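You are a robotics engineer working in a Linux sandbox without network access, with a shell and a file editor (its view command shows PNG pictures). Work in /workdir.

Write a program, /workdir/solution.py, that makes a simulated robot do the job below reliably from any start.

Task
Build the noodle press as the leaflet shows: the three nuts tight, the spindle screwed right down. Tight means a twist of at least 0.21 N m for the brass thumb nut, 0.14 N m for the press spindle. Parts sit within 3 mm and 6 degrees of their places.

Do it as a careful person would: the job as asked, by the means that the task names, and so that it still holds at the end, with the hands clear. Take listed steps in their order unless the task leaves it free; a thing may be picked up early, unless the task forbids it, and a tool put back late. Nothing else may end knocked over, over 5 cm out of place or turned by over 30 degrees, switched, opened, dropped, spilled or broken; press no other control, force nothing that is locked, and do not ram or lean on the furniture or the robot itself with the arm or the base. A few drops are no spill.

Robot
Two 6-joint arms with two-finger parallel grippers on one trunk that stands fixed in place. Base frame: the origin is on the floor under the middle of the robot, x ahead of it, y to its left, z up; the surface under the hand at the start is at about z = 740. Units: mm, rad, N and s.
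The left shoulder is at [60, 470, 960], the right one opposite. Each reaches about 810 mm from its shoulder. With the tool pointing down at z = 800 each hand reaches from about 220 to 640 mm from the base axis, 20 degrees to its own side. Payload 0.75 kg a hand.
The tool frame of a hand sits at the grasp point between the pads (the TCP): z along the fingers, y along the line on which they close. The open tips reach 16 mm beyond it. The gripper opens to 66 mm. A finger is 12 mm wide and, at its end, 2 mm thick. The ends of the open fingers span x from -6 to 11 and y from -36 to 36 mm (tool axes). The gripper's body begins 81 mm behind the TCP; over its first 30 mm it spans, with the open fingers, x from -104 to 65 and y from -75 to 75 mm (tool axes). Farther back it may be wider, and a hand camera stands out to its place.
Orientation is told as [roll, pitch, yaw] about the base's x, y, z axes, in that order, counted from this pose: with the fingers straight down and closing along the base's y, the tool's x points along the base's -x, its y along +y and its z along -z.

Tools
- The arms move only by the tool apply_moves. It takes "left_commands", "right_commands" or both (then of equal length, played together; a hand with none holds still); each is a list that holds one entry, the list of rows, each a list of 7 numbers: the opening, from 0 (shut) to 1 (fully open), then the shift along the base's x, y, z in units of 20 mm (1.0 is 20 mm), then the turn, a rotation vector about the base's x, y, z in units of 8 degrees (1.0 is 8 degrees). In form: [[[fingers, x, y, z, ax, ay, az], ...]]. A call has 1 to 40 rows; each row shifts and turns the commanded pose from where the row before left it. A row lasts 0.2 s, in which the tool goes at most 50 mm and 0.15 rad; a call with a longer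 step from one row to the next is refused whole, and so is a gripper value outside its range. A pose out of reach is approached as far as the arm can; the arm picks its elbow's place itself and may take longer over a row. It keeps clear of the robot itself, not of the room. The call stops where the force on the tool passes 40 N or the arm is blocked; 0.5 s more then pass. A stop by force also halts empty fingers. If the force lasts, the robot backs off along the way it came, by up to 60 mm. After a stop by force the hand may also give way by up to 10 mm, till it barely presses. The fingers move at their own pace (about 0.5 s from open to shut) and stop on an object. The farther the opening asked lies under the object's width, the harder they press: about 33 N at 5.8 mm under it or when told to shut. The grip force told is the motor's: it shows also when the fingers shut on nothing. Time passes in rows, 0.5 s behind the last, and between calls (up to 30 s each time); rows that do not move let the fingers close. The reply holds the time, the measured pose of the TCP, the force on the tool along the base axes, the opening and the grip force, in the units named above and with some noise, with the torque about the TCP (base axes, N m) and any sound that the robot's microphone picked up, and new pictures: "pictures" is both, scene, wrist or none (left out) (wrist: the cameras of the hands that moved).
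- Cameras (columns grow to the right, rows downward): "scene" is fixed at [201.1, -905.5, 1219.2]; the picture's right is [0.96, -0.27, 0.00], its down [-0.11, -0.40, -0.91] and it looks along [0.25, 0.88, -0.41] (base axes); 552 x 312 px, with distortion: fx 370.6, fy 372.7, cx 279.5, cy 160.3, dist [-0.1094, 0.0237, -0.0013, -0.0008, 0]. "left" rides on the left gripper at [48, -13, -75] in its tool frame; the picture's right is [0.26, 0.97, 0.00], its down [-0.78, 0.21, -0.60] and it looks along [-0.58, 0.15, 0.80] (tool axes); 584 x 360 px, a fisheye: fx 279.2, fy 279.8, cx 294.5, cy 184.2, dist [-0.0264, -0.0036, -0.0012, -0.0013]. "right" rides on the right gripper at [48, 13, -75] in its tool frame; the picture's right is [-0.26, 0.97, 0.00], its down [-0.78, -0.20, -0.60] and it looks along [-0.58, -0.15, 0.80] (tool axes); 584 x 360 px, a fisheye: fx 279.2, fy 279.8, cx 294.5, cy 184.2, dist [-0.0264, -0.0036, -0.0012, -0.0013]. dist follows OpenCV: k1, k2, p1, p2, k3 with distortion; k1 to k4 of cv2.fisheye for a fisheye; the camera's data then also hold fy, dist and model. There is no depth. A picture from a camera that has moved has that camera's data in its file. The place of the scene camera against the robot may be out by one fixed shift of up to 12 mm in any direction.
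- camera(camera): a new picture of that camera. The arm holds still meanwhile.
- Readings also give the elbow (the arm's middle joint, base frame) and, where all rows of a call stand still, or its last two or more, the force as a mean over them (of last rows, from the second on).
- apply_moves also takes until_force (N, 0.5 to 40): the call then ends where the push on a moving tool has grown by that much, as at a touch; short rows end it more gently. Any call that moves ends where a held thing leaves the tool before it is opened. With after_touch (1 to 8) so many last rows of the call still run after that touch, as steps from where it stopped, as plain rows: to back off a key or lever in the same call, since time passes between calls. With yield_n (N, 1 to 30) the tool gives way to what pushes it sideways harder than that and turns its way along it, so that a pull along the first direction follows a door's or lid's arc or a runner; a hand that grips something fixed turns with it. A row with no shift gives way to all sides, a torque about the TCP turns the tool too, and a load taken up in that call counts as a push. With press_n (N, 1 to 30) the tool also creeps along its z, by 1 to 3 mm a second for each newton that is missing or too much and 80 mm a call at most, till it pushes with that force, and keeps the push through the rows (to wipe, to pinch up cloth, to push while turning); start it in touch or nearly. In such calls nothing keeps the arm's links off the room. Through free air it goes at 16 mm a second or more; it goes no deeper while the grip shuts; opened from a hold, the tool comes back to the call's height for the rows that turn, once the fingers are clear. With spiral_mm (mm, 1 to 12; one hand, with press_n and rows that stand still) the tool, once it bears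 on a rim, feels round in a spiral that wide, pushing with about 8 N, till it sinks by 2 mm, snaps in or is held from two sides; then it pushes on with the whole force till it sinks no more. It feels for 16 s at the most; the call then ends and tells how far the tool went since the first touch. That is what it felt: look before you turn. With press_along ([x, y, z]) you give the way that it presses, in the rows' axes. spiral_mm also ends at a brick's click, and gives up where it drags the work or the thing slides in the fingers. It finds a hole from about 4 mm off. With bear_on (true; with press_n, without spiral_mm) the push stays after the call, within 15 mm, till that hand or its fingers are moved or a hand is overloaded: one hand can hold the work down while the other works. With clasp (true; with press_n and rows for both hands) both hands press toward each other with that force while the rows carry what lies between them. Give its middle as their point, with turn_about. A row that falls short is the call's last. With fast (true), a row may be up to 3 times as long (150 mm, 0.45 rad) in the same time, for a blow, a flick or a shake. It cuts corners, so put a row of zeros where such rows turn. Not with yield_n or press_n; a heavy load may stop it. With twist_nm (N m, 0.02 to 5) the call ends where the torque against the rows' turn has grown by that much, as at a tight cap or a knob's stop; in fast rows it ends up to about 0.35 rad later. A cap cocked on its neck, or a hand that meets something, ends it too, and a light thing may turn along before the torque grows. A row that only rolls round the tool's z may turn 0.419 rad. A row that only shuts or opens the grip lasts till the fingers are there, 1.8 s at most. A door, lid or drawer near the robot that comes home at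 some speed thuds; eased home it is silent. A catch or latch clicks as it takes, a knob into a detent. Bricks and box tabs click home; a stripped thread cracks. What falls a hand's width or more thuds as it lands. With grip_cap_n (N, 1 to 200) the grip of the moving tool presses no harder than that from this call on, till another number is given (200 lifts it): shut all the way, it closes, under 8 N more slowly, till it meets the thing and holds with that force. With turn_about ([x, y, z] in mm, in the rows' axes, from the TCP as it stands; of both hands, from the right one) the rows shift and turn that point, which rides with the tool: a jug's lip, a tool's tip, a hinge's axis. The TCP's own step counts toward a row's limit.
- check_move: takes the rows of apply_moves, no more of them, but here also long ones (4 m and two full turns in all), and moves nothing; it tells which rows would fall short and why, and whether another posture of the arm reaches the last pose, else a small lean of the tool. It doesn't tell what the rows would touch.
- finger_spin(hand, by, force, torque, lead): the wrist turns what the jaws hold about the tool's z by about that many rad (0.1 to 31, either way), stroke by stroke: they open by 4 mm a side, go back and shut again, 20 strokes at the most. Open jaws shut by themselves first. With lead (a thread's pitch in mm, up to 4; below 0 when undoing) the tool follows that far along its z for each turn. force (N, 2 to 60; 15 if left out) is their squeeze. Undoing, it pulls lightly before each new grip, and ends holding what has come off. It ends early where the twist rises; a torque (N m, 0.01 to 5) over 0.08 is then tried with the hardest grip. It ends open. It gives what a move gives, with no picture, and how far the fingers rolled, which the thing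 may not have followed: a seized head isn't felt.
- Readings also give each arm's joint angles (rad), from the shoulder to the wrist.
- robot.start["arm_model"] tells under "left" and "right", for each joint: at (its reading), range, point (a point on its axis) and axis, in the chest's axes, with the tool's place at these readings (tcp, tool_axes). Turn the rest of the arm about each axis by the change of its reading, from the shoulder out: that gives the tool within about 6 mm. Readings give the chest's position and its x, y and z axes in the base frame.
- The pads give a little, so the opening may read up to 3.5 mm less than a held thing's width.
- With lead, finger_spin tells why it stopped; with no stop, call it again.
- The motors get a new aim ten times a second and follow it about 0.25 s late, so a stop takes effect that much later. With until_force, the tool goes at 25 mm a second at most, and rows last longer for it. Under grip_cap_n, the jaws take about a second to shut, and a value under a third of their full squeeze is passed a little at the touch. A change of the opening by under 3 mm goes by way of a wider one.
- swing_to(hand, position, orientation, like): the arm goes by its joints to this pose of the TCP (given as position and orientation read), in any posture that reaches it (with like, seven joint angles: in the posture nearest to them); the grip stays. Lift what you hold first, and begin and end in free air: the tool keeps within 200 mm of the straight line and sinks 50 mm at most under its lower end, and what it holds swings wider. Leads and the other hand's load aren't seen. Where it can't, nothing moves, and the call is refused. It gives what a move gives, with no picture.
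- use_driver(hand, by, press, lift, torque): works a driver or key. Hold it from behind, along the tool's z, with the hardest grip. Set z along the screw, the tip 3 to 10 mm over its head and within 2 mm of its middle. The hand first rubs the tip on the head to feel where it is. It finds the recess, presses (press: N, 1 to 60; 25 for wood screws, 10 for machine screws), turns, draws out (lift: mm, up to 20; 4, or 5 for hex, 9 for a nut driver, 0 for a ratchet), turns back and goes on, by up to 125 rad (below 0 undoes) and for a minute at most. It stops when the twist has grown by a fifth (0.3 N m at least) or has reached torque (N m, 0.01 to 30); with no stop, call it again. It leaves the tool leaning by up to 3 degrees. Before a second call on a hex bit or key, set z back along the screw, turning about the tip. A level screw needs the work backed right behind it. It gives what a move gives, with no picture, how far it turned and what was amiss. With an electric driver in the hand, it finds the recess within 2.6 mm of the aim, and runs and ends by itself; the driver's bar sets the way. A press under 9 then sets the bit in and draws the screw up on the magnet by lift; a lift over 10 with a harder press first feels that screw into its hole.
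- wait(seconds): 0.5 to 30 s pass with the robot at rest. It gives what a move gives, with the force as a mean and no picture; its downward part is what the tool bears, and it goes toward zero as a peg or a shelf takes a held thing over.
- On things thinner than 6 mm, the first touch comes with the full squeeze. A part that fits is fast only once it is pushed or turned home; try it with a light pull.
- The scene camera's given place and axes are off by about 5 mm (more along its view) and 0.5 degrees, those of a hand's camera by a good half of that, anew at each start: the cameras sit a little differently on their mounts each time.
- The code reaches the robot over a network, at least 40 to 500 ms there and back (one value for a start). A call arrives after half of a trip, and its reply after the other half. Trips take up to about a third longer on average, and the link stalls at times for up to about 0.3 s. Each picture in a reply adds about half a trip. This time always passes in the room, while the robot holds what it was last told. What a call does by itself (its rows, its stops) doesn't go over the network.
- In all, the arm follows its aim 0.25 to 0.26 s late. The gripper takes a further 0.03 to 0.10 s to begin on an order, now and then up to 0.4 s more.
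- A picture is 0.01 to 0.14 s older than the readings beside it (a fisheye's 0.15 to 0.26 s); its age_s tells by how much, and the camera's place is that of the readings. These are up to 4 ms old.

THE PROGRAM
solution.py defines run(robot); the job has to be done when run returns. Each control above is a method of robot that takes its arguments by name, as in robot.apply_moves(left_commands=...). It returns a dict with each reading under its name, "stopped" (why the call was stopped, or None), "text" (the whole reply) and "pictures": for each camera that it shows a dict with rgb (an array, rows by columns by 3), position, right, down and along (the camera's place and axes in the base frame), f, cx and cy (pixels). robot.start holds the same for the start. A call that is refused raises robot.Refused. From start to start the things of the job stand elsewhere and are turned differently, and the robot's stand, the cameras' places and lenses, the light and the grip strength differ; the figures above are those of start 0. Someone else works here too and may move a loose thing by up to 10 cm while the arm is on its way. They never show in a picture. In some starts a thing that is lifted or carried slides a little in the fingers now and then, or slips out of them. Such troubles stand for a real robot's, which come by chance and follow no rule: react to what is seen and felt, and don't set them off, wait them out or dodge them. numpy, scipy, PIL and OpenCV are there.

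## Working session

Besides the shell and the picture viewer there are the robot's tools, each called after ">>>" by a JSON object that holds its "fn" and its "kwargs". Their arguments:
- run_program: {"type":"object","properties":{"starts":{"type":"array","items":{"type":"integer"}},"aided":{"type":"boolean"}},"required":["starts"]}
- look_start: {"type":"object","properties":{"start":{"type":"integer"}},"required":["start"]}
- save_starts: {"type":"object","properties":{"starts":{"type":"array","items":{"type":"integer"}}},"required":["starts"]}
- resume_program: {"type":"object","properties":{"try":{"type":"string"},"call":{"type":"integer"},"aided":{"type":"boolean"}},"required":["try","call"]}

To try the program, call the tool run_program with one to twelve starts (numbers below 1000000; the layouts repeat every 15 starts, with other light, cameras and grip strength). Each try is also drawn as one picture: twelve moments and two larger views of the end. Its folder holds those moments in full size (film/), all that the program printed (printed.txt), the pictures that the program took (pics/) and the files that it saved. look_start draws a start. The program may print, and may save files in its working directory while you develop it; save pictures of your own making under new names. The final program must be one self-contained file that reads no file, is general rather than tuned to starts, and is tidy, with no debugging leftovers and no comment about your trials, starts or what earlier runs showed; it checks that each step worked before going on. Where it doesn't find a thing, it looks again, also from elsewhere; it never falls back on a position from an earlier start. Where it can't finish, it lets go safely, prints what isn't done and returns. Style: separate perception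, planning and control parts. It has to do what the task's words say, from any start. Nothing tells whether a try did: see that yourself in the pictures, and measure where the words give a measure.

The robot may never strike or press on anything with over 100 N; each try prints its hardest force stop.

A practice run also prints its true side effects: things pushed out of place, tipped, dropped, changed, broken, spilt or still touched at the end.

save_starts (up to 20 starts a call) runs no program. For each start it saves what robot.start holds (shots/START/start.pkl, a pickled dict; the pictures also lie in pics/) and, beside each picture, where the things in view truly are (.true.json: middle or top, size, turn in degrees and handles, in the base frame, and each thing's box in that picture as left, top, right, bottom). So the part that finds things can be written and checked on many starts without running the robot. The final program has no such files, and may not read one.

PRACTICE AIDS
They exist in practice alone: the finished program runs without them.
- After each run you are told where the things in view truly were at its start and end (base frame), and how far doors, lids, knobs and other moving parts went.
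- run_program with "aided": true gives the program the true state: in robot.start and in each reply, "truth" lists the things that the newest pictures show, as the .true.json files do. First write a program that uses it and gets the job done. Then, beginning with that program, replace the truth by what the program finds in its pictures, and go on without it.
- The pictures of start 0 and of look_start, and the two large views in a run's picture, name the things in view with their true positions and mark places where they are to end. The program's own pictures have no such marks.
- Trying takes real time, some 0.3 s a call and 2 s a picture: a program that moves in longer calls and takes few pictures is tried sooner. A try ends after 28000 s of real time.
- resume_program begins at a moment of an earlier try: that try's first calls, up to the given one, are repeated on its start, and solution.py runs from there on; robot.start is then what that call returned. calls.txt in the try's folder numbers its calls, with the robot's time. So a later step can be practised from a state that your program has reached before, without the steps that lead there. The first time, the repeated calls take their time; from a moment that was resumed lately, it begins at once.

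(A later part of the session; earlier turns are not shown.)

```bash
cd /workdir && ls && ls src tools dev bak && wc -l src/* && cp -r src bak/src_022
```

```text
bak
dev
pics
runs
shots
solution.py
src
start0
tools
view
bak:
src_021
src_0815
src_1300
src_1400

dev:
arm0.py
arm1.py
cal.py
instr.py
log.py
state.py

src:
00_head.py
10_geometry.py
20_models.py
30_view.py
31_sweep.py
32_ground.py
34_parts.py
36_scene.py
40_planning.py
42_drag.py
50_control.py
60_job.py

tools:
ba.py
base.py
build.py
depths.py
dev.py
ed.py
ep.py
errfit.py
findtest.py
heldtest.py
hinttest.py
lay.py
lay2.py
mock.py
modelfit.py
mont.py
plansim.py
raw.py
recal.py
reltest.py
shapes.py
tr.py
truecam.py
vis.py
    19 src/00_head.py
   217 src/10_geometry.py
   203 src/20_models.py
   224 src/30_view.py
    24 src/31_sweep.py
   141 src/32_ground.py
   173 src/34_parts.py
   169 src/36_scene.py
   469 src/40_planning.py
    87 src/42_drag.py
   220 src/50_control.py
   478 src/60_job.py
  2424 total
```

```bash
cd /workdir && cat src/00_head.py src/10_geometry.py src/20_models.py
```

```text
"""Builds the noodle press: perception, planning and control, then the job itself."""

import collections
import functools
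import itertools
import math

import cv2
import numpy as np
from scipy.spatial import ConvexHull, cKDTree
from scipy.spatial.transform import Rotation

cv2.setNumThreads(1)


class Setback(Exception):
    """A step did not work out; the job looks again and tries anew."""


# ======================================================================================
# Geometry: poses are 4 x 4 matrices, twists are (rotation vector, shift); mm and rad
# ======================================================================================

X, Y, Z = np.eye(3)
TURN = 2 * np.pi


def unit(v):
    v = np.asarray(v, float)
    return v / (np.linalg.norm(v, axis=-1, keepdims=True) + 1e-12)


def length(v):
    return np.linalg.norm(v, axis=-1)


def heading(v):
    return math.atan2(v[1], v[0])


def wrapped(angle, period=TURN):
    return (angle + period / 2) % period - period / 2


def rot_x(a):
    c, s = math.cos(a), math.sin(a)
    return np.array([[1, 0, 0], [0, c, -s], [0, s, c]])


def rot_y(a):
    c, s = math.cos(a), math.sin(a)
    return np.array([[c, 0, s], [0, 1, 0], [-s, 0, c]])


def rot_z(a):
    c, s = math.cos(a), math.sin(a)
    return np.array([[c, -s, 0], [s, c, 0], [0, 0, 1]])


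def rotation(vector):
    return cv2.Rodrigues(np.array(vector, float))[0]


def rotation_vector(R):
    return Rotation.from_matrix(R).as_rotvec()


def swing(a, b):
    """The shortest rotation that takes direction a to direction b."""
    axis = np.cross(a, b)
    angle = math.atan2(length(axis), np.dot(a, b))
    return rotation(angle * unit(axis if length(axis) > 1e-9 else np.cross(a, [0.6, 0.8, 0.1])))


def pose(R=np.eye(3), p=(0, 0, 0)):
    T = np.eye(4)
    T[:3, :3], T[:3, 3] = R, p
    return T


def inverse(T):
    return pose(T[:3, :3].T, -T[:3, 3] @ T[:3, :3])


def carried(T, points):
    return points @ T[:3, :3].T + T[:3, 3]


def shifted(T, shift):
    return pose(T[:3, :3], T[:3, 3] + shift)


def nudged(T, twist):
    """T turned about its own origin and shifted, both along the outer axes."""
    return pose(rotation(twist[:3]) @ T[:3, :3], T[:3, 3] + twist[3:])


def twist_between(A, B):
    """The twist for which nudged(A, twist) is B."""
    return np.r_[rotation_vector(B[:3, :3] @ A[:3, :3].T), B[:3, 3] - A[:3, 3]]


def tilt_of(T):
    return math.acos(min(1.0, max(-1.0, T[2, 2])))


def circle(count, phase=0.5):
    a = (np.arange(count) + phase) * TURN / count
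    return np.stack([np.cos(a), np.sin(a), 0 * a], 1)


def grid(*axes):
    return np.stack(np.meshgrid(*axes, indexing="ij"), -1).reshape(-1, len(axes)).astype(float)


def span(reach, step):
    """Steps to either side of zero."""
    count = int(reach / step + 1e-6)
    return np.arange(-count, count + 1) * step


# ======================================================================================
# The robot: arm kinematics and the shape of a hand
# ======================================================================================

HANDS = ("left", "right")
SIDE = {"left": 1, "right": -1}
SHOULDER = {hand: np.array([60.0, 470.0 * SIDE[hand], 960.0]) for hand in HANDS}
UPPER_ARM, ELBOW_BEND = math.hypot(300, 60), math.atan2(60, 300)
FOREARM, HAND_LENGTH = 300.0, 199.7
JOINT_RANGE = np.array([[-3.04, -1.8, 0.26, -3.04, -1.82, -3.04], [3.04, 1.215, 3.09, 3.04, 2.19, 3.04]])
WORKING_RANGE = np.array([[-2.0, -1.6, 0.56, -2.8, 0.28, -2.8], [2.0, 1.18, 2.9, 2.8, 2.0, 2.8]])
ROLL_LIMIT = 2.9
TOOL_DOWN = np.diag([-1.0, 1.0, -1.0])
FULL_OPENING = 66.0


def forward(hand, q):
    """Elbow, wrist and tool pose at the joint angles q."""
    s = -SIDE[hand]
    waist = rot_z(s * q[0])
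    elbow = SHOULDER[hand] + waist @ rot_y(q[1] + ELBOW_BEND)[:, 2] * UPPER_ARM
    fore = waist @ rot_y(q[1] + q[2])
    wrist = elbow + fore[:, 2] * FOREARM
    R = fore @ rot_z(s * q[3]) @ rot_y(q[4]) @ rot_z(s * q[5])
    return elbow, wrist, pose(R, wrist + R[:, 2] * HAND_LENGTH)


def backward(hand, T):
    """Joint angles for a tool pose with the elbow up, or None if it lies out of reach."""
    s = -SIDE[hand]
    w = T[:3, 3] - T[:3, 2] * HAND_LENGTH - SHOULDER[hand]
    d = math.sqrt(w @ w)
    if not 50 < d < UPPER_ARM + FOREARM - 0.01:
        return None
    q0, slope = heading(w), math.atan2(math.hypot(w[0], w[1]), w[2])
    q1 = slope - math.acos((UPPER_ARM ** 2 + d * d - FOREARM ** 2) / (2 * UPPER_ARM * d)) - ELBOW_BEND
    q2 = slope + math.acos((FOREARM ** 2 + d * d - UPPER_ARM ** 2) / (2 * FOREARM * d)) - q1
    M = (rot_z(q0) @ rot_y(q1 + q2)).T @ T[:3, :3]
    return np.array([s * q0, q1, q2, s * heading(M[:, 2]), tilt_of(M), s * math.atan2(M[2, 1], -M[2, 0])])


def within(limits, q):
    return q is not None and bool(((limits[0] <= q) & (q <= limits[1])).all())


def outward(hand, p, lean=0.0, roll=0.0):
    """Tool pose at p with the fingers leaning away from the shoulder."""
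    return pose(rot_z(heading(p - SHOULDER[hand])) @ rot_y(np.pi - lean) @ rot_z(roll), p)


def pose_reading(reply, hand):
    R = Rotation.from_euler("xyz", reply[hand + "_orientation"]).as_matrix() @ TOOL_DOWN
    return pose(R, reply[hand + "_position"])


def joint_reading(reply, hand):
    """The coarsely read joint angles, sharpened by the finer reading of the tool's pose."""
    q, weight = np.delete(np.array(reply[hand + "_joint angles"], float), 2), np.repeat([1 / 0.001, 1 / 0.2], 3)
    here = forward(hand, q)[2]
    J = np.stack([twist_between(here, forward(hand, q + d)[2]) for d in np.eye(6) * 1e-4], 1) * weight[:, None] / 1e-4
    return q + np.linalg.solve(J.T @ J + np.eye(6) / 0.003 ** 2, J.T @ (twist_between(here, pose_reading(reply, hand)) * weight))


def camera_pose(picture):
    u, _, vt = np.linalg.svd(np.array([picture["right"], picture["down"], picture["along"]], float).T)
    return pose(u @ vt, picture["position"])


class Calibration:
    """What lies between an arm's readings and the true places of its tool and camera.

    The values are six joint offsets, a shift of the shoulder and a twist of the camera on its mount.
    """

    def __init__(self, hand, start):
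        self.hand, self.picture = hand, start["pictures"][hand]
        self.values, self.expected = np.zeros(15), np.zeros(15)
        self.spread = np.r_[np.radians([1.2, 0.4, 0.4, 3, 2.2, 3]), 7, 5, 4, np.radians([0.3] * 3), 2.5, 2.5, 2.5]
        self.told_mount = inverse(pose_reading(start, hand)) @ camera_pose(self.picture)

    def tool(self, q, values=None):
        values = self.values if values is None else values
        return shifted(forward(self.hand, q + values[:6])[2], values[6:9])

    def joints(self, T):
        """The readings at which the tool truly has that pose, or None if it lies out of reach."""
        q = backward(self.hand, shifted(T, -self.values[6:9]))
        return q - self.values[:6] if within(JOINT_RANGE + self.values[:6], q) else None

    def mount(self, values=None):
        return nudged(self.told_mount, (self.values if values is None else values)[9:])

    def camera_slopes(self, q):
        """How the camera's pose changes with each of the values."""
        here = self.tool(q) @ self.mount()
        moved = [self.values + step for step in np.diag(self.spread * 0.01)]
        return np.stack([twist_between(here, self.tool(q, v) @ self.mount(v)) for v in moved], 1) / (self.spread * 0.01)


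FINGER_TIP, PAD_MIDDLE = 16.0, 3.0
FINGER_CORNERS = {"toe": (8.33, 0.43, 16.38), "heel": (-1.37, -0.1, 14.44), "back": (-27.66, 7.23, -58), "knee": (19.83, 27.61, -43)}
FINGER_EDGES = [("toe", "heel", 0.25, 0.75, 3), ("heel", "back", 0.04, 0.75, 24), ("toe", "knee", 0.06, 0.6, 20)]
FINGER_PIECES = [
    np.array([*FINGER_CORNERS.values(), (19.8, 5.5, -43), (-26, 30, -58), (23, 5.5, -58), (23, 30, -58)]),
    np.array([(19 + 8.5 * c, t, -49 + 8.5 * s) for c, s, _ in circle(8) for t in (5.5, 29)]),
    grid([-30, 23], [8, 35], [-85, -58]),
]
HAND_PIECES = [grid(*sides) for sides in (
    ([-38, 28], [-80, 80], [-105, -73]), ([35, 62], [-24, 24], [-98, -74]), ([-118, -75], [-26, 26], [-145, -98]),
    ([-75, -40], [-15, 15], [-140, -118]), ([-40, 20], [-35, 35], [-170, -100]), ([-45, 45], [-45, 45], [-245, -170]))]


def on_fingers(points, width):
    """Points given as (x, distance from the pad, z) on either finger, in the tool's frame."""
    return [(points + [0, width / 2, 0]) * [1, side, 1] for side in (1, -1)]


# ======================================================================================
# The things of the job: their shapes, and where they are
# ======================================================================================

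TABLE_Z, BOARD_Z = 740.0, 750.0
INSET, OUTSET = 0.2, 0.05
OUTWARDS = np.vstack([circle(12) + 2 * Z, circle(12) - 2 * Z])


def cone_span(start, way, radii, z, near, far):
    """The stretch of each ray, within near and far, that lies inside a cone about the z axis."""
    flare = (radii[1] - radii[0]) / (z[1] - z[0])
    radius, growth = radii[0] + flare * (start[:, 2] - z[0]), flare * way[:, 2]
    a = way[:, 0] ** 2 + way[:, 1] ** 2 - growth ** 2 + 1e-12
    b = start[:, 0] * way[:, 0] + start[:, 1] * way[:, 1] - radius * growth
    square = b * b - a * (start[:, 0] ** 2 + start[:, 1] ** 2 - radius ** 2)
    root = np.sqrt(np.maximum(square, 0))
    first, second = (-b - root) / a, (-b + root) / a
    enter = np.where((a > 0) | (growth > 0), first, -np.inf)
    leave = np.where((a > 0) | (growth <= 0), second, np.inf)
    return np.maximum(enter, near), np.where(square < 0, -np.inf, np.minimum(leave, far))


def steps_between(a, b, spacing, least=1):
    count = max(least, int(round(float(length(np.atleast_1d(np.subtract(b, a)))) / spacing)))
    return a + np.multiply.outer((np.arange(count) + 0.5) / count, np.subtract(b, a))


def ring(radius, z, spacing):
    return circle(max(8, int(TURN * radius / spacing))) * radius + [0, 0, z]


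class Tube:
    """A cylinder or cone about its own z axis, with a bore that ends at `floor`."""

    def __init__(self, radius, z, bore=0.0, floor=None, at=np.eye(4), ends=(0, 1)):
        self.radii, self.bores, self.z = np.ones(2) * radius, np.ones(2) * bore, z
        self.bore_z = (z[0] if floor is None else floor, z[1])
        self.at, self.back, self.ends = at, inverse(at), ends
        self.middle = carried(at, Z * np.mean(z))

    def edges(self, eye, spacing):
        eye = carried(self.back, eye)
        rims = [(r[i], z[i]) for r, z in ((self.radii, self.z), (self.bores, self.bore_z)) for i in self.ends if r[i]]
        points = [ring(r, z, spacing) for r, z in rims]
        tangents = [p[:, [1, 0, 2]] * [-1 / r, 1 / r, 0] for p, (r, _) in zip(points, rims)]
        height = self.z[1] - self.z[0]
        cosine = (self.radii[0] + (self.radii[1] - self.radii[0]) / height * (eye[2] - self.z[0])) / (length(eye[:2]) + 1e-9)
        if abs(cosine) < 1:
            along = max(spacing, spacing * length(eye) / (length(eye[:2]) + 1e-9))
            for side in (1, -1) if height > along / 2 else ():
                angle = heading(eye) + side * math.acos(cosine)
                low, high = (np.array([r * math.cos(angle), r * math.sin(angle), z]) for r, z in zip(self.radii, self.z))
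                points.append(steps_between(low, high, along))
                tangents.append(np.tile(unit(high - low), (len(points[-1]), 1)))
        return carried(self.at, np.vstack(points + [np.zeros((0, 3))])), np.vstack(tangents + [np.zeros((0, 3))]) @ self.at[:3, :3].T

    def hides(self, points, eye):
        start = carried(self.back, points)
        way = carried(self.back, eye) - start
        low, high = ((z - start[:, 2]) / (way[:, 2] + 1e-12) for z in (self.z[0] - OUTSET, self.z[1] + OUTSET))
        near, far = np.maximum(np.minimum(low, high), 0), np.minimum(np.maximum(low, high), 1)
        near, far = cone_span(start, way, self.radii - INSET, self.z, near, far)
        if not self.bores[1]:
            return far > near
        enter, leave = cone_span(start, way, self.bores + INSET, self.bore_z, near, far)
        lowest = start[:, 2] + np.minimum(near * way[:, 2], far * way[:, 2])
        floored = lowest < self.bore_z[0] - INSET if self.bore_z[0] > self.z[0] else False
        return (far > near) & ((enter > near) | (leave < far) | floored)

    def skin(self, spacing):
        walls = [(self.radii, self.z)] + [(self.bores, self.bore_z)] * int(self.bores[1] > 10)
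        rings = [rz for r, z in walls for rz in np.linspace((r[0], z[0]), (r[1], z[1]), 2 + int((z[1] - z[0]) / spacing))]
        faces = [(self.bores[0] * (self.bore_z[0] == self.z[0]), self.radii[0], self.z[0] - 0.1), (self.bores[1], self.radii[1], self.z[1] + 0.1)]
        rings += [(r, z) for inner, outer, z in faces for r in steps_between(inner, outer, spacing)]
        return carried(self.at, np.vstack([ring(r, z, spacing) for r, z in rings]))


class Block:
    """A box; its edges count only along the given axes."""

    def __init__(self, low, high, at=np.eye(4), axes=(0,)):
        self.low, self.high = np.array(low, float), np.array(high, float)
        self.at, self.back, self.axes = at, inverse(at), axes
        self.middle = carried(at, (self.low + self.high) / 2)

    def edges(self, eye, spacing):
        corners = grid(*zip(self.low, self.high))
        lines = [(c, axis) for axis in self.axes for c in corners if c[axis] == self.low[axis]]
        points = [steps_between(c, c + np.eye(3)[axis] * (self.high - self.low), spacing) for c, axis in lines]
        tangents = [np.tile(self.at[:3, axis], (len(p), 1)) for p, (_, axis) in zip(points, lines)]
        return carried(self.at, np.vstack(points)), np.vstack(tangents)

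    def hides(self, points, eye):
        start = carried(self.back, points)
        way = carried(self.back, eye) - start + 1e-12
        margin = np.array([INSET, INSET, -OUTSET])
        a, b = (self.low + margin - start) / way, (self.high - margin - start) / way
        return np.minimum(np.maximum(a, b).min(1), 1) > np.maximum(np.minimum(a, b).max(1), 0)

    def skin(self, spacing):
        low, high = self.low - 0.1 * Z, self.high + 0.1 * Z
        points = grid(*(np.linspace(a, b, 2 + int((b - a) / spacing)) for a, b in zip(low, high)))
        return carried(self.at, points[((points == low) | (points == high)).any(1)])


class Kind:
    """A sort of thing: its solids about the middle of its underside, and its symmetry.

    `spokes` tells how often it repeats about its axis (0: it is round), `either_way` that both ends are alike,
    and `rests` at which tilts (degrees) it can lie on a table.
    """

    def __init__(self, name, solids, colour, count=1, spokes=0, either_way=False, rests=(0,), grain=3.5):
        self.name, self.solids, self.colour, self.count, self.rests = name, solids, colour, count, rests
        self.spokes, self.either_way = spokes, either_way
        skins = [solid.skin(grain) for solid in solids]
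        self.skin, self.pieces = np.vstack(skins), [skin[np.unique((skin @ OUTWARDS.T).argmax(0))] for skin in skins]
        self.hull = self.skin[ConvexHull(self.skin).vertices]
        self.height, self.radius = self.skin[:, 2].max() - 0.1, length(self.skin[:, :2]).max()
        self.middle = Z * self.height / 2
        self.reach = length(self.skin - self.middle).max()

    def edges(self, eye, angle):
        """Points on the edges, about that angle apart as seen from the eye, and their tangents."""
        points, tangents = zip(*(solid.edges(eye, angle * max(60.0, length(solid.middle - eye))) for solid in self.solids))
        return np.vstack(points), np.vstack(tangents)

    def hides(self, points, eye):
        return np.any([solid.hides(points, eye) for solid in self.solids], 0)


ROD_CIRCLE, ROD_TOP, FOOT_RADIUS, FOOT_HEIGHT = 70.5, 149.4, 95.0, 13.0
SPOKES = [pose(rot_z(a)) for a in np.radians([90, 210, 330])]
RODS = [spoke @ pose(p=X * ROD_CIRCLE) for spoke in SPOKES]

FOOT = Kind("press foot", [Tube(FOOT_RADIUS, (0, FOOT_HEIGHT)), Tube(38.2, (FOOT_HEIGHT + 0.1, 15), 35.7, ends=(1,))]
            + [Tube(4, (FOOT_HEIGHT + 0.1, 95), at=rod, ends=(0,)) for rod in RODS]
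            + [Tube(4, (95, 147.3), at=rod, ends=()) for rod in RODS]
            + [Tube(3.25, (147.4, ROD_TOP), at=rod, ends=(1,)) for rod in RODS], "any", spokes=3, grain=5)
DISH = Kind("catch dish", [Tube((33.5, 44.4), (0, 23), (32.5, 41.9), floor=2.4)], "any", rests=(0, 180))
LONG_SLEEVE = Kind("long steel sleeve", [Tube(9.05, (0, 60), 4.6)], "any", 3, either_way=True, rests=(0, 90))
HOLDER = Kind("red cup holder", [Tube(39.2, (0, 8), 29.7)] + [Tube(13, (0, 8), 4.7, at=rod) for rod in RODS]
              + [Block((36, -8.8, 0), (63, 8.8, 8), spoke) for spoke in SPOKES], "red", spokes=3, either_way=True)
CUP = Kind("brass cup", [Tube(27.7, (0, 50), 25.4, floor=3), Tube(33.3, (28, 32), 27.65)], "brass", rests=(0, 79, 107, 180))
PISTON = Kind("piston", [Tube(24.55, (0, 12)), Tube(8, (12.1, 62))], "any", rests=(0, 108))
SHORT_SLEEVE = Kind("short black sleeve", [Tube(9.25, (0, 45), 4.6)], "dark", 3, either_way=True, rests=(0, 90))
BRIDGE = Kind("blue bridge", [Tube(15.15, (0, 24), 6.3)] + [Tube(13.1, (0, 9), 4.5, at=rod) for rod in RODS]
              + [Block((11, -8.9, 0), (63, 8.9, 9), spoke) for spoke in SPOKES], "blue", spokes=3, rests=(0, 180))
NUT = Kind("brass thumb nut", [Tube(14.5, (4, 15), 4.15), Tube(9, (0, 3.9), 4.15, ends=(0,))], "brass", 3, rests=(0, 90, 180))
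SPINDLE = Kind("press spindle", [Tube(4.8, (0, 15), ends=(0,)), Tube(5.8, (15, 28), ends=()), Tube(10.9, (28, 63)), Tube(10.1, (63.1, 64), ends=(1,)),
                                 Tube(6.5, (-50, 50), at=pose(rot_x(np.pi / 2), Z * 53.6))], "any", spokes=2, rests=(0, 86))
PARTS = [DISH, LONG_SLEEVE, HOLDER, CUP, PISTON, SHORT_SLEEVE, BRIDGE, NUT, SPINDLE]
SLEEVES = [LONG_SLEEVE, SHORT_SLEEVE]
SNUG_PARTS = [*SLEEVES, HOLDER, BRIDGE]

BOARD_HALF = np.array([165.0, 140.0])
BOARD = Kind("parts board", [Block((*-BOARD_HALF, 0), (*BOARD_HALF, BOARD_Z - TABLE_Z), axes=(0, 1))], "wood", spokes=2, grain=30)
PEGS = Kind("pegs", [Tube(3, (10, 22), at=pose(p=p)) for p in grid([-55, -120], [-20, 40, 100], [0])], "wood")
STAND = Kind("spindle stand", [Tube(12, (10, 32), 5.5, at=pose(p=(85, 95, 0)))], "wood")
LEAFLET = Kind("leaflet", [Block((0, -210, -1), (297, 210, 0), pose(rot_y(-1.085)), axes=(0, 1))], "paper", grain=12)
LEAFLET.pieces = [np.vstack([LEAFLET.skin[::7], grid([0, 140], np.linspace(-210, 210, 9), [0])])]
ROBOT_STAND = Kind("robot's stand", [Block((120, -560, 790), (165, 560, 840))]
                   + [Tube(90, (840, 930), at=pose(p=SHOULDER[hand] * [1, 1, 0])) for hand in HANDS], "dark", grain=15)

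FLAT = np.array([1e-4, 1e-4, 0.05, 2.0, 2.0, 0.05])


class Thing:
    """One thing, with its pose. Riders are the parts that have been mounted on it."""

    def __init__(self, kind, T, spread=FLAT):
        self.kind, self.T, self.riders = kind, T, []
        self.expect(spread)

    def expect(self, spread, frame=None):
        """Takes the pose as right within the spread, a twist about the frame's origin in the frame's axes."""
        frame = pose(p=self.T[:3, 3]) if frame is None else frame
        lever = np.block([[np.eye(3), np.zeros((3, 3))], [np.cross(np.eye(3), frame[:3, 3] - self.T[:3, 3]).T, np.eye(3)]])
        self.expected, self.firmness = self.T, np.kron(np.eye(2), frame[:3, :3].T) @ lever / np.array(spread)[:, None]

    def move_to(self, T):
        for rider in self.riders:
            rider.T = T @ inverse(self.T) @ rider.T
        self.T = T

    @property
    def group(self):
        return [self] + self.riders

    @property
    def middle(self):
        return carried(self.T, self.kind.middle)

    @property
    def skin(self):
        return carried(self.T, self.kind.skin)

    def hides(self, points, eye):
        back = inverse(self.T)
        return self.kind.hides(carried(back, points), carried(back, eye))
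```

```bash
cd /workdir && cat src/30_view.py src/31_sweep.py src/32_ground.py
```

```text
# ======================================================================================
# Perception: pictures, and fitting shapes to their edges
# ======================================================================================

def sampled(image, pixels, border=cv2.BORDER_CONSTANT):
    """The image's values at an array of (column, row) pairs."""
    flat = np.asarray(pixels, np.float32).reshape(-1, 2)
    padded = np.resize(flat, (len(flat) // 1024 + 1, 1024, 2)) if len(flat) > 1024 else np.resize(flat, (1, len(flat) + 1, 2))
    values = cv2.remap(image, padded, None, cv2.INTER_LINEAR, borderMode=border)
    return values.reshape(-1, *image.shape[2:])[:len(flat)].reshape(np.shape(pixels)[:-1] + image.shape[2:])


def blurred(image, sigma):
    return cv2.GaussianBlur(image, (0, 0), sigma)


def ramp(values, zero, one):
    return np.clip((values - zero) / (one - zero), 0, 1)


class View:
    """A picture from a hand's camera. Its twist is the part of its pose that the calibration does not explain."""

    SPREAD = np.array([0.003, 0.003, 0.003, 0.9, 0.9, 0.9])

    def __init__(self, picture, calibration, q, width):
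        self.rgb = np.asarray(picture["rgb"])
        self.focus, self.centre = np.array([picture["f"], picture["fy"]]), np.array([picture["cx"], picture["cy"]])
        self.distortion = np.array(picture["dist"])
        self.calibration, self.q, self.width = calibration, q, width
        self.twist = np.zeros(6)
        self.place()

    def place(self):
        self.pose = nudged(self.calibration.tool(self.q) @ self.calibration.mount(), self.twist)
        self.eye = self.pose[:3, 3]

    @property
    def tool(self):
        return self.pose @ inverse(self.calibration.mount())

    def project(self, points, camera=None):
        camera = self.pose if camera is None else camera
        local = (points - camera[:3, 3]) @ camera[:3, :3]
        radius = np.hypot(local[..., 0], local[..., 1]) + 1e-9
        angle = np.arctan2(radius, local[..., 2])
        square, k = np.minimum(angle, 1.4) ** 2, self.distortion
        bent = angle * (1 + square * (k[0] + square * (k[1] + square * (k[2] + square * k[3]))))
        return local[..., :2] * (bent / radius)[..., None] * self.focus + self.centre

    def slopes(self, points, camera=None):
        """The points' pixels, and how these move per mm along each axis."""
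        pixels = self.project(points + np.vstack([np.zeros(3), np.eye(3) * 0.01])[:, None], camera)
        return pixels[0], np.moveaxis(pixels[1:] - pixels[0], 0, -1) / 0.01

    def clear(self):
        """255 where the picture shows the room, 0 on the fingers and beyond the lens's circle."""
        rows, columns = self.rgb.shape[:2]
        mask = np.zeros((rows, columns), np.uint8)
        cv2.circle(mask, (columns // 2, rows // 2), int(0.485 * columns), 255, -1)
        for piece in FINGER_PIECES:
            for corners in on_fingers(piece, self.width):
                points = np.linspace(corners[:, None], corners[None], 7).reshape(-1, 3)
                cv2.fillConvexPoly(mask, cv2.convexHull(self.project(points, self.calibration.mount()).astype(np.int32)), 0)
        return cv2.erode(mask, np.ones((5, 5), np.uint8), borderValue=0)

    def shows(self, pixels):
        return sampled(self.clear, pixels) == 255

    def white(self):
        """The brightness of well-lit ground."""
        return max(40.0, float(np.percentile(self.rgb[..., 1][self.clear > 0], 80)))

    def smooth(self):
        return blurred(self.rgb.astype(np.float32), 0.6)

    def grain(self):
        """The edges in the picture: their direction as a doubled angle, at a length that saturates with contrast."""
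        image = blurred(np.sqrt(self.rgb.astype(np.float32) / self.white + 0.04), 0.9)
        gx, gy = (cv2.Sobel(image, -1, *order) / 8 for order in ((1, 0), (0, 1)))
        xx, yy, xy = (gx * gx).sum(2), (gy * gy).sum(2), (gx * gy).sum(2)
        field = np.stack([xx - yy, 2 * xy], -1) / (xx + yy + 0.022 ** 2)[..., None]
        return field * (self.clear > 0)[..., None]

    def unhidden(self, points, blockers):
        """Which of the points are in the picture, with none of the blockers before them."""
        seen = self.shows(self.project(points))
        rays = unit(points - self.eye)
        for blocker in blockers:
            offset = blocker.middle - self.eye
            near = seen & (offset @ offset - (rays @ offset) ** 2 < blocker.kind.reach ** 2)
            if near.any():
                seen[near] = ~blocker.hides(points[near], self.eye)
        return seen

    def edges(self, thing, blockers=(), spacing=5.0):
        """Points on the edges of a thing and its snug riders that the picture should show, with their tangents."""
        points, tangents = [], []
        for part in [thing] + [rider for rider in thing.riders if rider.kind in SNUG_PARTS]:
            p, t = part.kind.edges(carried(inverse(part.T), self.eye), spacing / self.focus[0] * (2.5 if part.kind is BOARD else 1))
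            points.append(carried(part.T, p))
            tangents.append(t @ part.T[:3, :3].T)
        points, tangents = np.vstack(points), np.vstack(tangents)
        seen = self.unhidden(points, {*thing.group, *blockers})
        return points[seen], tangents[seen]


def edge_normals(slopes, tangents):
    along = unit(np.einsum("nij,nj->ni", slopes, tangents))
    return np.stack([-along[:, 1], along[:, 0]], 1)


def profiles(image, pixels, normals, offsets):
    """The image across each edge point, averaged a little along the edge."""
    line = pixels[:, None] + normals[:, None] * offsets[:, None]
    along = (normals[:, ::-1] * [1, -1])[:, None]
    return sampled(image, np.stack([line - 1.2 * along, line, line + 1.2 * along]), cv2.BORDER_REPLICATE).mean(0)


def nearest_edges(image, pixels, normals, sigma, faint):
    """How far along its normal each point lies from the likeliest edge near it, and how clear that edge is."""
    offsets = span(max(2, 2.5 * sigma) + 1, 0.5)
    values = profiles(image, pixels, normals, offsets)
    slope = length(values[:, 2:] - values[:, :-2])
    before, here, after = slope[:, :-2], slope[:, 1:-1], slope[:, 2:]
    merit = ((here >= after) & (here > before)) * here / (here + 4 * faint) * np.exp(-0.5 * (offsets[2:-2] / sigma) ** 2)
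    best = np.arange(len(pixels)), merit.argmax(1)
    fraction = (before[best] - after[best]) / np.minimum(before[best] - 2 * here[best] + after[best], -1e-6)
    clarity = (merit[best] > 0) * here[best] ** 2 / (here[best] ** 2 + (2 * faint) ** 2)
    return offsets[2:-2][best[1]] + np.clip(fraction / 4, -0.5, 0.5), clarity


def edge_gaps(view, thing, pixels, normals, sigma):
    return nearest_edges(view.smooth, pixels, normals, sigma, 0.02 * view.white)


def adjust(views, things, sigmas, blockers=(), cameras=True, calibrations=(), gaps=edge_gaps):
    """Moves the things, and if wished the cameras and calibrations, till the edges in the views agree with them.

    Each sigma gives one round, in which edges are sought about that many pixels off. Returns the share of each
    thing's edge points that met an edge, and their number.
    """
    blocks, size = {}, 0
    for owner in [*things, *(views if cameras else ()), *calibrations]:
        blocks[owner] = np.arange(size, size + (15 if owner in calibrations else 6))
        size += len(blocks[owner])
    levers = {view: view.calibration.camera_slopes(view.q) for view in views if view.calibration in blocks}
    for count, sigma in enumerate(sigmas):
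        if count % 3 == 0:
            edges = {(view, thing): (*view.edges(thing, blockers), inverse(thing.T)) for view in views for thing in things}
        H, b = np.zeros((size, size)), np.zeros(size)
        met = {thing: np.zeros(2) for thing in things}
        for (view, thing), (points, tangents, back) in edges.items():
            if len(points) < 4:
                continue
            moved = thing.T @ back
            points = carried(moved, points)
            pixels, slopes = view.slopes(points)
            normals = edge_normals(slopes, tangents @ moved[:3, :3].T)
            gap, clarity = gaps(view, thing, pixels, normals, sigma)
            met[thing] += (clarity * np.exp(-0.5 * (gap / 1.2) ** 2)).sum(), len(points)
            weight = clarity / (1 + (gap / (0.6 * sigma)) ** 2) / (0.4 + 0.2 * sigma) ** 2
            pull = np.einsum("ni,nij->nj", normals, slopes)
            columns = {thing: np.hstack([np.cross(points - thing.T[:3, 3], pull), pull])}
            if cameras:
                columns[view] = -np.hstack([np.cross(points - view.eye, pull), pull])
            if view in levers:
                columns[view.calibration] = columns[view] @ levers[view]
            A, index = np.hstack(list(columns.values())), np.concatenate([blocks[owner] for owner in columns])
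            H[np.ix_(index, index)] += A.T @ (A * weight[:, None])
            b[index] += A.T @ (weight * gap)
        for owner, index in blocks.items():
            if owner in things:
                firmness, off = owner.firmness, twist_between(owner.expected, owner.T)
            elif owner in calibrations:
                firmness, off = np.diag(1 / owner.spread), owner.values - owner.expected
            else:
                firmness, off = np.diag(1 / (View.SPREAD * max(1.0, sigma / 3))), owner.twist
            H[np.ix_(index, index)] += firmness.T @ firmness
            b[index] -= firmness.T @ firmness @ off
        step = np.linalg.solve(H, b)
        for thing in things:
            thing.move_to(nudged(thing.T, step[blocks[thing]]))
        for calibration in calibrations:
            calibration.values = calibration.values + step[blocks[calibration]]
        for view in views if cameras else ():
            view.twist = view.twist + step[blocks[view]]
            view.place()
    return {thing: (hits / (total + 8), total) for thing, (hits, total) in met.items()}


def calibrate_mount(views):
    """Finds how a camera sits on its hand from the outline of the open fingers."""
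    view, calibration = views[0], views[0].calibration
    brightest = blurred(np.sort([v.rgb for v in views], 0)[-2].astype(np.float32), 0.6)
    points, tangents = [], []
    for first, second, start, end, count in FINGER_EDGES:
        for a, b in on_fingers(np.array([FINGER_CORNERS[first], FINGER_CORNERS[second]]), view.width):
            points.append(a + np.linspace(start, end, count)[:, None] * (b - a))
            tangents.append(np.tile(unit(b - a), (count, 1)))
    points, tangents = np.vstack(points), np.vstack(tangents)
    fits, firmness = [], calibration.spread[9:] ** -2
    for shift in [np.zeros(3), *grid(*[(-3.5, 3.5)] * 3)]:
        twist = np.r_[0, 0, 0, shift]
        for sigma in (10, 8, 6, 4, 3, 2, 1.5, 1, 1):
            mount = nudged(calibration.told_mount, twist)
            pixels, slopes = view.slopes(points, mount)
            normals = edge_normals(slopes, tangents)
            gap, clarity = nearest_edges(brightest, pixels, normals, sigma, 8.0)
            weight = clarity / (1 + (gap / sigma) ** 2) / 0.5 ** 2
            pull = np.einsum("ni,nij->nj", normals, slopes)
            A = -np.hstack([np.cross(points - mount[:3, 3], pull), pull])
            twist = twist + np.linalg.solve(A.T @ (A * weight[:, None]) + np.diag(firmness), A.T @ (weight * gap) - firmness * twist)
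        fits.append((np.mean(clarity * np.exp(-gap ** 2)), twist))
    quality, twist = max(fits, key=lambda fit: fit[0])
    calibration.values[9:] = calibration.expected[9:] = twist
    calibration.spread[9:] = np.repeat([0.001, 0.15], 3)
    return quality


def sweep(views, thing, shifts, blockers=(), spacing=6.0):
    """How well the views' edges agree with the thing at each shift from its pose, from 0 to 1."""
    total, count = np.zeros(len(shifts)), 20
    for view in views:
        points, tangents = view.edges(thing, blockers, spacing)
        if len(points) > 3:
            pixels, slopes = view.slopes(points)
            nx, ny = edge_normals(slopes, tangents).T
            field = sampled(view.grain, pixels + (shifts @ slopes.reshape(-1, 3).T).reshape(len(shifts), -1, 2))
            total += field.reshape(len(shifts), -1) @ np.stack([nx * nx - ny * ny, 2 * nx * ny], 1).ravel()
            count += len(points)
    return total / count


def move_to_best(views, thing, poses, shifts, blockers=(), spacing=6.0, doubt=0.0):
    """Moves the thing to whichever of the poses, each tried at all shifts, fits best; doubt is taken off the scores."""
    scores = []
    for T in poses:
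        thing.move_to(T)
        scores.append(sweep(views, thing, shifts, blockers, spacing))
    which, shift = np.unravel_index(np.argmax(np.array(scores) - doubt), (len(poses), len(shifts)))
    thing.move_to(shifted(poses[which], shifts[shift]))


# ======================================================================================
# Perception: the foot and the boards, which also calibrate the arms
# ======================================================================================

WORK_LOW, WORK_HIGH = np.array([170.0, -700.0]), np.array([760.0, 580.0])
DISC = Kind("foot's disc", FOOT.solids[:1], "iron", grain=30)
WOOD_HUE = (0.37, 0.03)


class Plan:
    """A grid over the table, on which the views can be laid over each other."""

    def __init__(self, cell, low=WORK_LOW, high=WORK_HIGH):
        axes = [np.arange(a, b, cell) for a, b in zip(low, high)]
        self.cell, self.xy = cell, grid(*axes).reshape(len(axes[0]), len(axes[1]), 2)

    def at(self, z):
        return np.dstack([self.xy, np.full(self.xy.shape[:2], z)])

    def mosaic(self, views, images, z):
        """The mean of one image for each view at height z; near views count more."""
        points, total, weights = self.at(z), 0.0, 0.0
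        for view, image in zip(views, images):
            pixels = view.project(points)
            weight = view.shows(pixels) * np.minimum(1, 350 / length(points - view.eye)) ** 3
            total, weights = total + sampled(image, pixels) * weight, weights + weight
        return (total / (weights + 0.3)).astype(np.float32)

    def peak(self, values):
        return self.xy.reshape(-1, 2)[np.argmax(values)]


def hues(colours, view):
    """How warm, how greenish and how light each of a view's colours is."""
    red, green, blue = np.moveaxis(colours / view.white + 0.03, -1, 0)
    return np.stack([np.log(red / blue), np.log(green / np.sqrt(red * blue)), np.maximum(red, np.maximum(green, blue))], -1)


def on_boards(boards, points, margin=0.0):
    """Which of the points lie over a board that is widened by the margin."""
    local = [carried(inverse(board.T), points)[..., :2] for board in boards]
    return np.any([(abs(p) < BOARD_HALF + margin).all(-1) for p in local], 0)


def balance(views, boards=()):
    """Notes in each view the hue that bare table has there; without boards, one rough hue for all the views."""
    points, found = Plan(10, (250, -640), (640, 520)).at(TABLE_Z + 5).reshape(-1, 3), []
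    for view in views:
        pixels = view.project(points)
        values = hues(sampled(view.smooth, pixels), view)
        if boards:
            values[on_boards(boards, points), :2] -= WOOD_HUE
        found.append(values[view.shows(pixels) & (values[:, 2] > 0.65), :2])
    overall = np.percentile(np.vstack(found + [[(0.3, 0.06)]]), 50 if boards else 30, axis=0)
    for view, values in zip(views, found):
        view.table_hue = np.median(values, 0) if boards and len(values) > 40 else overall


def likeness(colours, view, material):
    """How much each of a view's colours looks like a material, from 0 to 1."""
    warm, greenish, light = np.moveaxis(hues(colours, view) - [*view.table_hue, 0], -1, 0)
    tests = {
        "iron": lambda: ramp(light, 0.78, 0.48),
        "dark": lambda: ramp(light, 0.62, 0.38),
        "wood": lambda: ramp(warm, 0.08, 0.35) * ramp(light, 0.4, 0.55),
        "red": lambda: ramp(greenish, -0.09, -0.24),
        "blue": lambda: ramp(warm, -0.35, -0.6),
        "brass": lambda: np.maximum(ramp(greenish, 0.09, 0.22), ramp(colours[..., 1] / view.white, 1.1, 1.25)),
        "paper": lambda: ramp(warm, -0.04, -0.14) * ramp(light, 0.38, 0.62),
        "any": lambda: np.ones_like(light),
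    }
    return tests[material]().astype(np.float32)


def outline_gaps(maps):
    """A measure for `adjust` that seeks the step into a region, which carries from far off."""

    def gaps(view, thing, pixels, normals, sigma):
        outwards = np.sign(((pixels - view.project(thing.middle)) * normals).sum(1))
        width = int(4 + sigma / 2)
        offsets = span(2.5 * sigma + width, 1.0)
        values = np.cumsum(profiles(maps[view, thing.kind], pixels, normals * outwards[:, None], offsets), 1)
        shown = np.cumsum(~view.shows(pixels[:, None] + (normals * outwards[:, None])[:, None] * offsets[:, None]), 1)
        step = (2 * values[:, width:-width] - values[:, :-2 * width] - values[:, 2 * width:]) / width
        step *= shown[:, 2 * width:] == shown[:, :-2 * width]
        best = (step * np.exp(-0.5 * (offsets[width:-width] / (1.5 * sigma)) ** 2)).argmax(1)
        return (offsets[width:-width][best] + 0.5) * outwards, ramp(step[np.arange(len(best)), best], 0.15, 0.5) * 0.3

    return gaps


def find_ground(views):
    """Finds the foot and the two boards, and calibrates the arms on them."""
    calibrations = list({view.calibration: None for view in views})
    for calibration in calibrations:
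        balance([view for view in views if view.calibration is calibration])
    maps = {(view, kind): likeness(view.smooth, view, kind.colour) for view in views for kind in (DISC, BOARD)}
    plan = Plan(5)
    dark, wood = (plan.mosaic(views, [maps[view, kind] for view in views], BOARD_Z) for kind in (DISC, BOARD))
    radius = length(grid(span(140, 5), span(140, 5))).reshape(57, 57)
    template = (radius < 80) / (radius < 80).sum() - (radius > 110) * (radius < 140) / ((radius > 110) * (radius < 140)).sum()
    centre = plan.peak(cv2.filter2D(dark, -1, template) * (plan.xy[..., 0] > 280) * (abs(plan.xy[..., 1]) < 400))
    loose = np.array([1e-4, 1e-4, 0.15, 40, 40, 0.05])
    disc = Thing(DISC, pose(p=(*centre, TABLE_Z)), loose)
    cover = cv2.boxFilter(wood, -1, tuple((BOARD_HALF[::-1] * 2 / plan.cell).astype(int).tolist()), borderType=cv2.BORDER_CONSTANT)
    boards = [Thing(BOARD, pose(p=(*plan.peak(cover * (side * (plan.xy[..., 1] - centre[1]) > 150)), TABLE_Z)), loose) for side in (1, -1)]
    adjust(views, [disc, *boards], (20, 20, 16, 12, 10, 8, 6, 5, 4, 3, 2), calibrations=calibrations, gaps=outline_gaps(maps))
    poses = [disc.T @ pose(rot_z(a)) for a in np.radians(np.arange(0, 120, 2.0))]
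    foot = Thing(FOOT, disc.T)
    move_to_best(views, foot, poses, grid(span(1.5, 1.5), span(1.5, 1.5), [0]), spacing=14)
    foot.expect(loose)
    adjust(views, [foot, *boards], (3, 2, 1.5, 1.2, 1, 1), calibrations=calibrations)
    balance(views, boards)
    return foot, boards


def find_table_edge(views):
    """The x at which the table begins."""
    plan = Plan(3, (110, -500), (340, 450))
    light = np.median(plan.mosaic(views, [ramp(hues(view.smooth, view)[..., 2], 0.4, 0.7) for view in views], TABLE_Z), 1)
    return plan.xy[np.max(np.flatnonzero(light < 0.5 * light[-10:].mean()), initial=0), 0, 0]


def find_leaflet(views, boards):
    """Finds the leaflet, which leans back behind the gap between the boards."""
    maps = {(view, LEAFLET): likeness(view.smooth, view, LEAFLET.colour) for view in views}
    between = np.mean([board.middle for board in boards], 0)
    plan = Plan(5, (between[0] + 120, between[1] - 300), (between[0] + 420, between[1] + 300))
    paper = plan.mosaic(views, [maps[view, LEAFLET] for view in views], BOARD_Z)
    step = np.outer(np.sign(span(30, 5)), np.ones(81))
    base = plan.peak(cv2.filter2D(paper, -1, step, borderType=cv2.BORDER_REPLICATE) * (abs(plan.xy[..., 1] - between[1]) < 100))
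    fits = {}
    for start in [base, *(between[:2] + [ahead, 0] for ahead in (200, 240, 280))]:
        leaflet = Thing(LEAFLET, pose(p=(*start, TABLE_Z)), [1e-4, 1e-4, 0.15, 30, 30, 0.05])
        adjust(views, [leaflet], (16, 12, 10, 8, 6, 4, 3, 2), cameras=False, gaps=outline_gaps(maps))
        fits[leaflet] = adjust(views, [leaflet], (3, 2, 1.5), cameras=False)[leaflet][0]
        if fits[leaflet] > 0.5:
            break
    return max(fits, key=fits.get)
```

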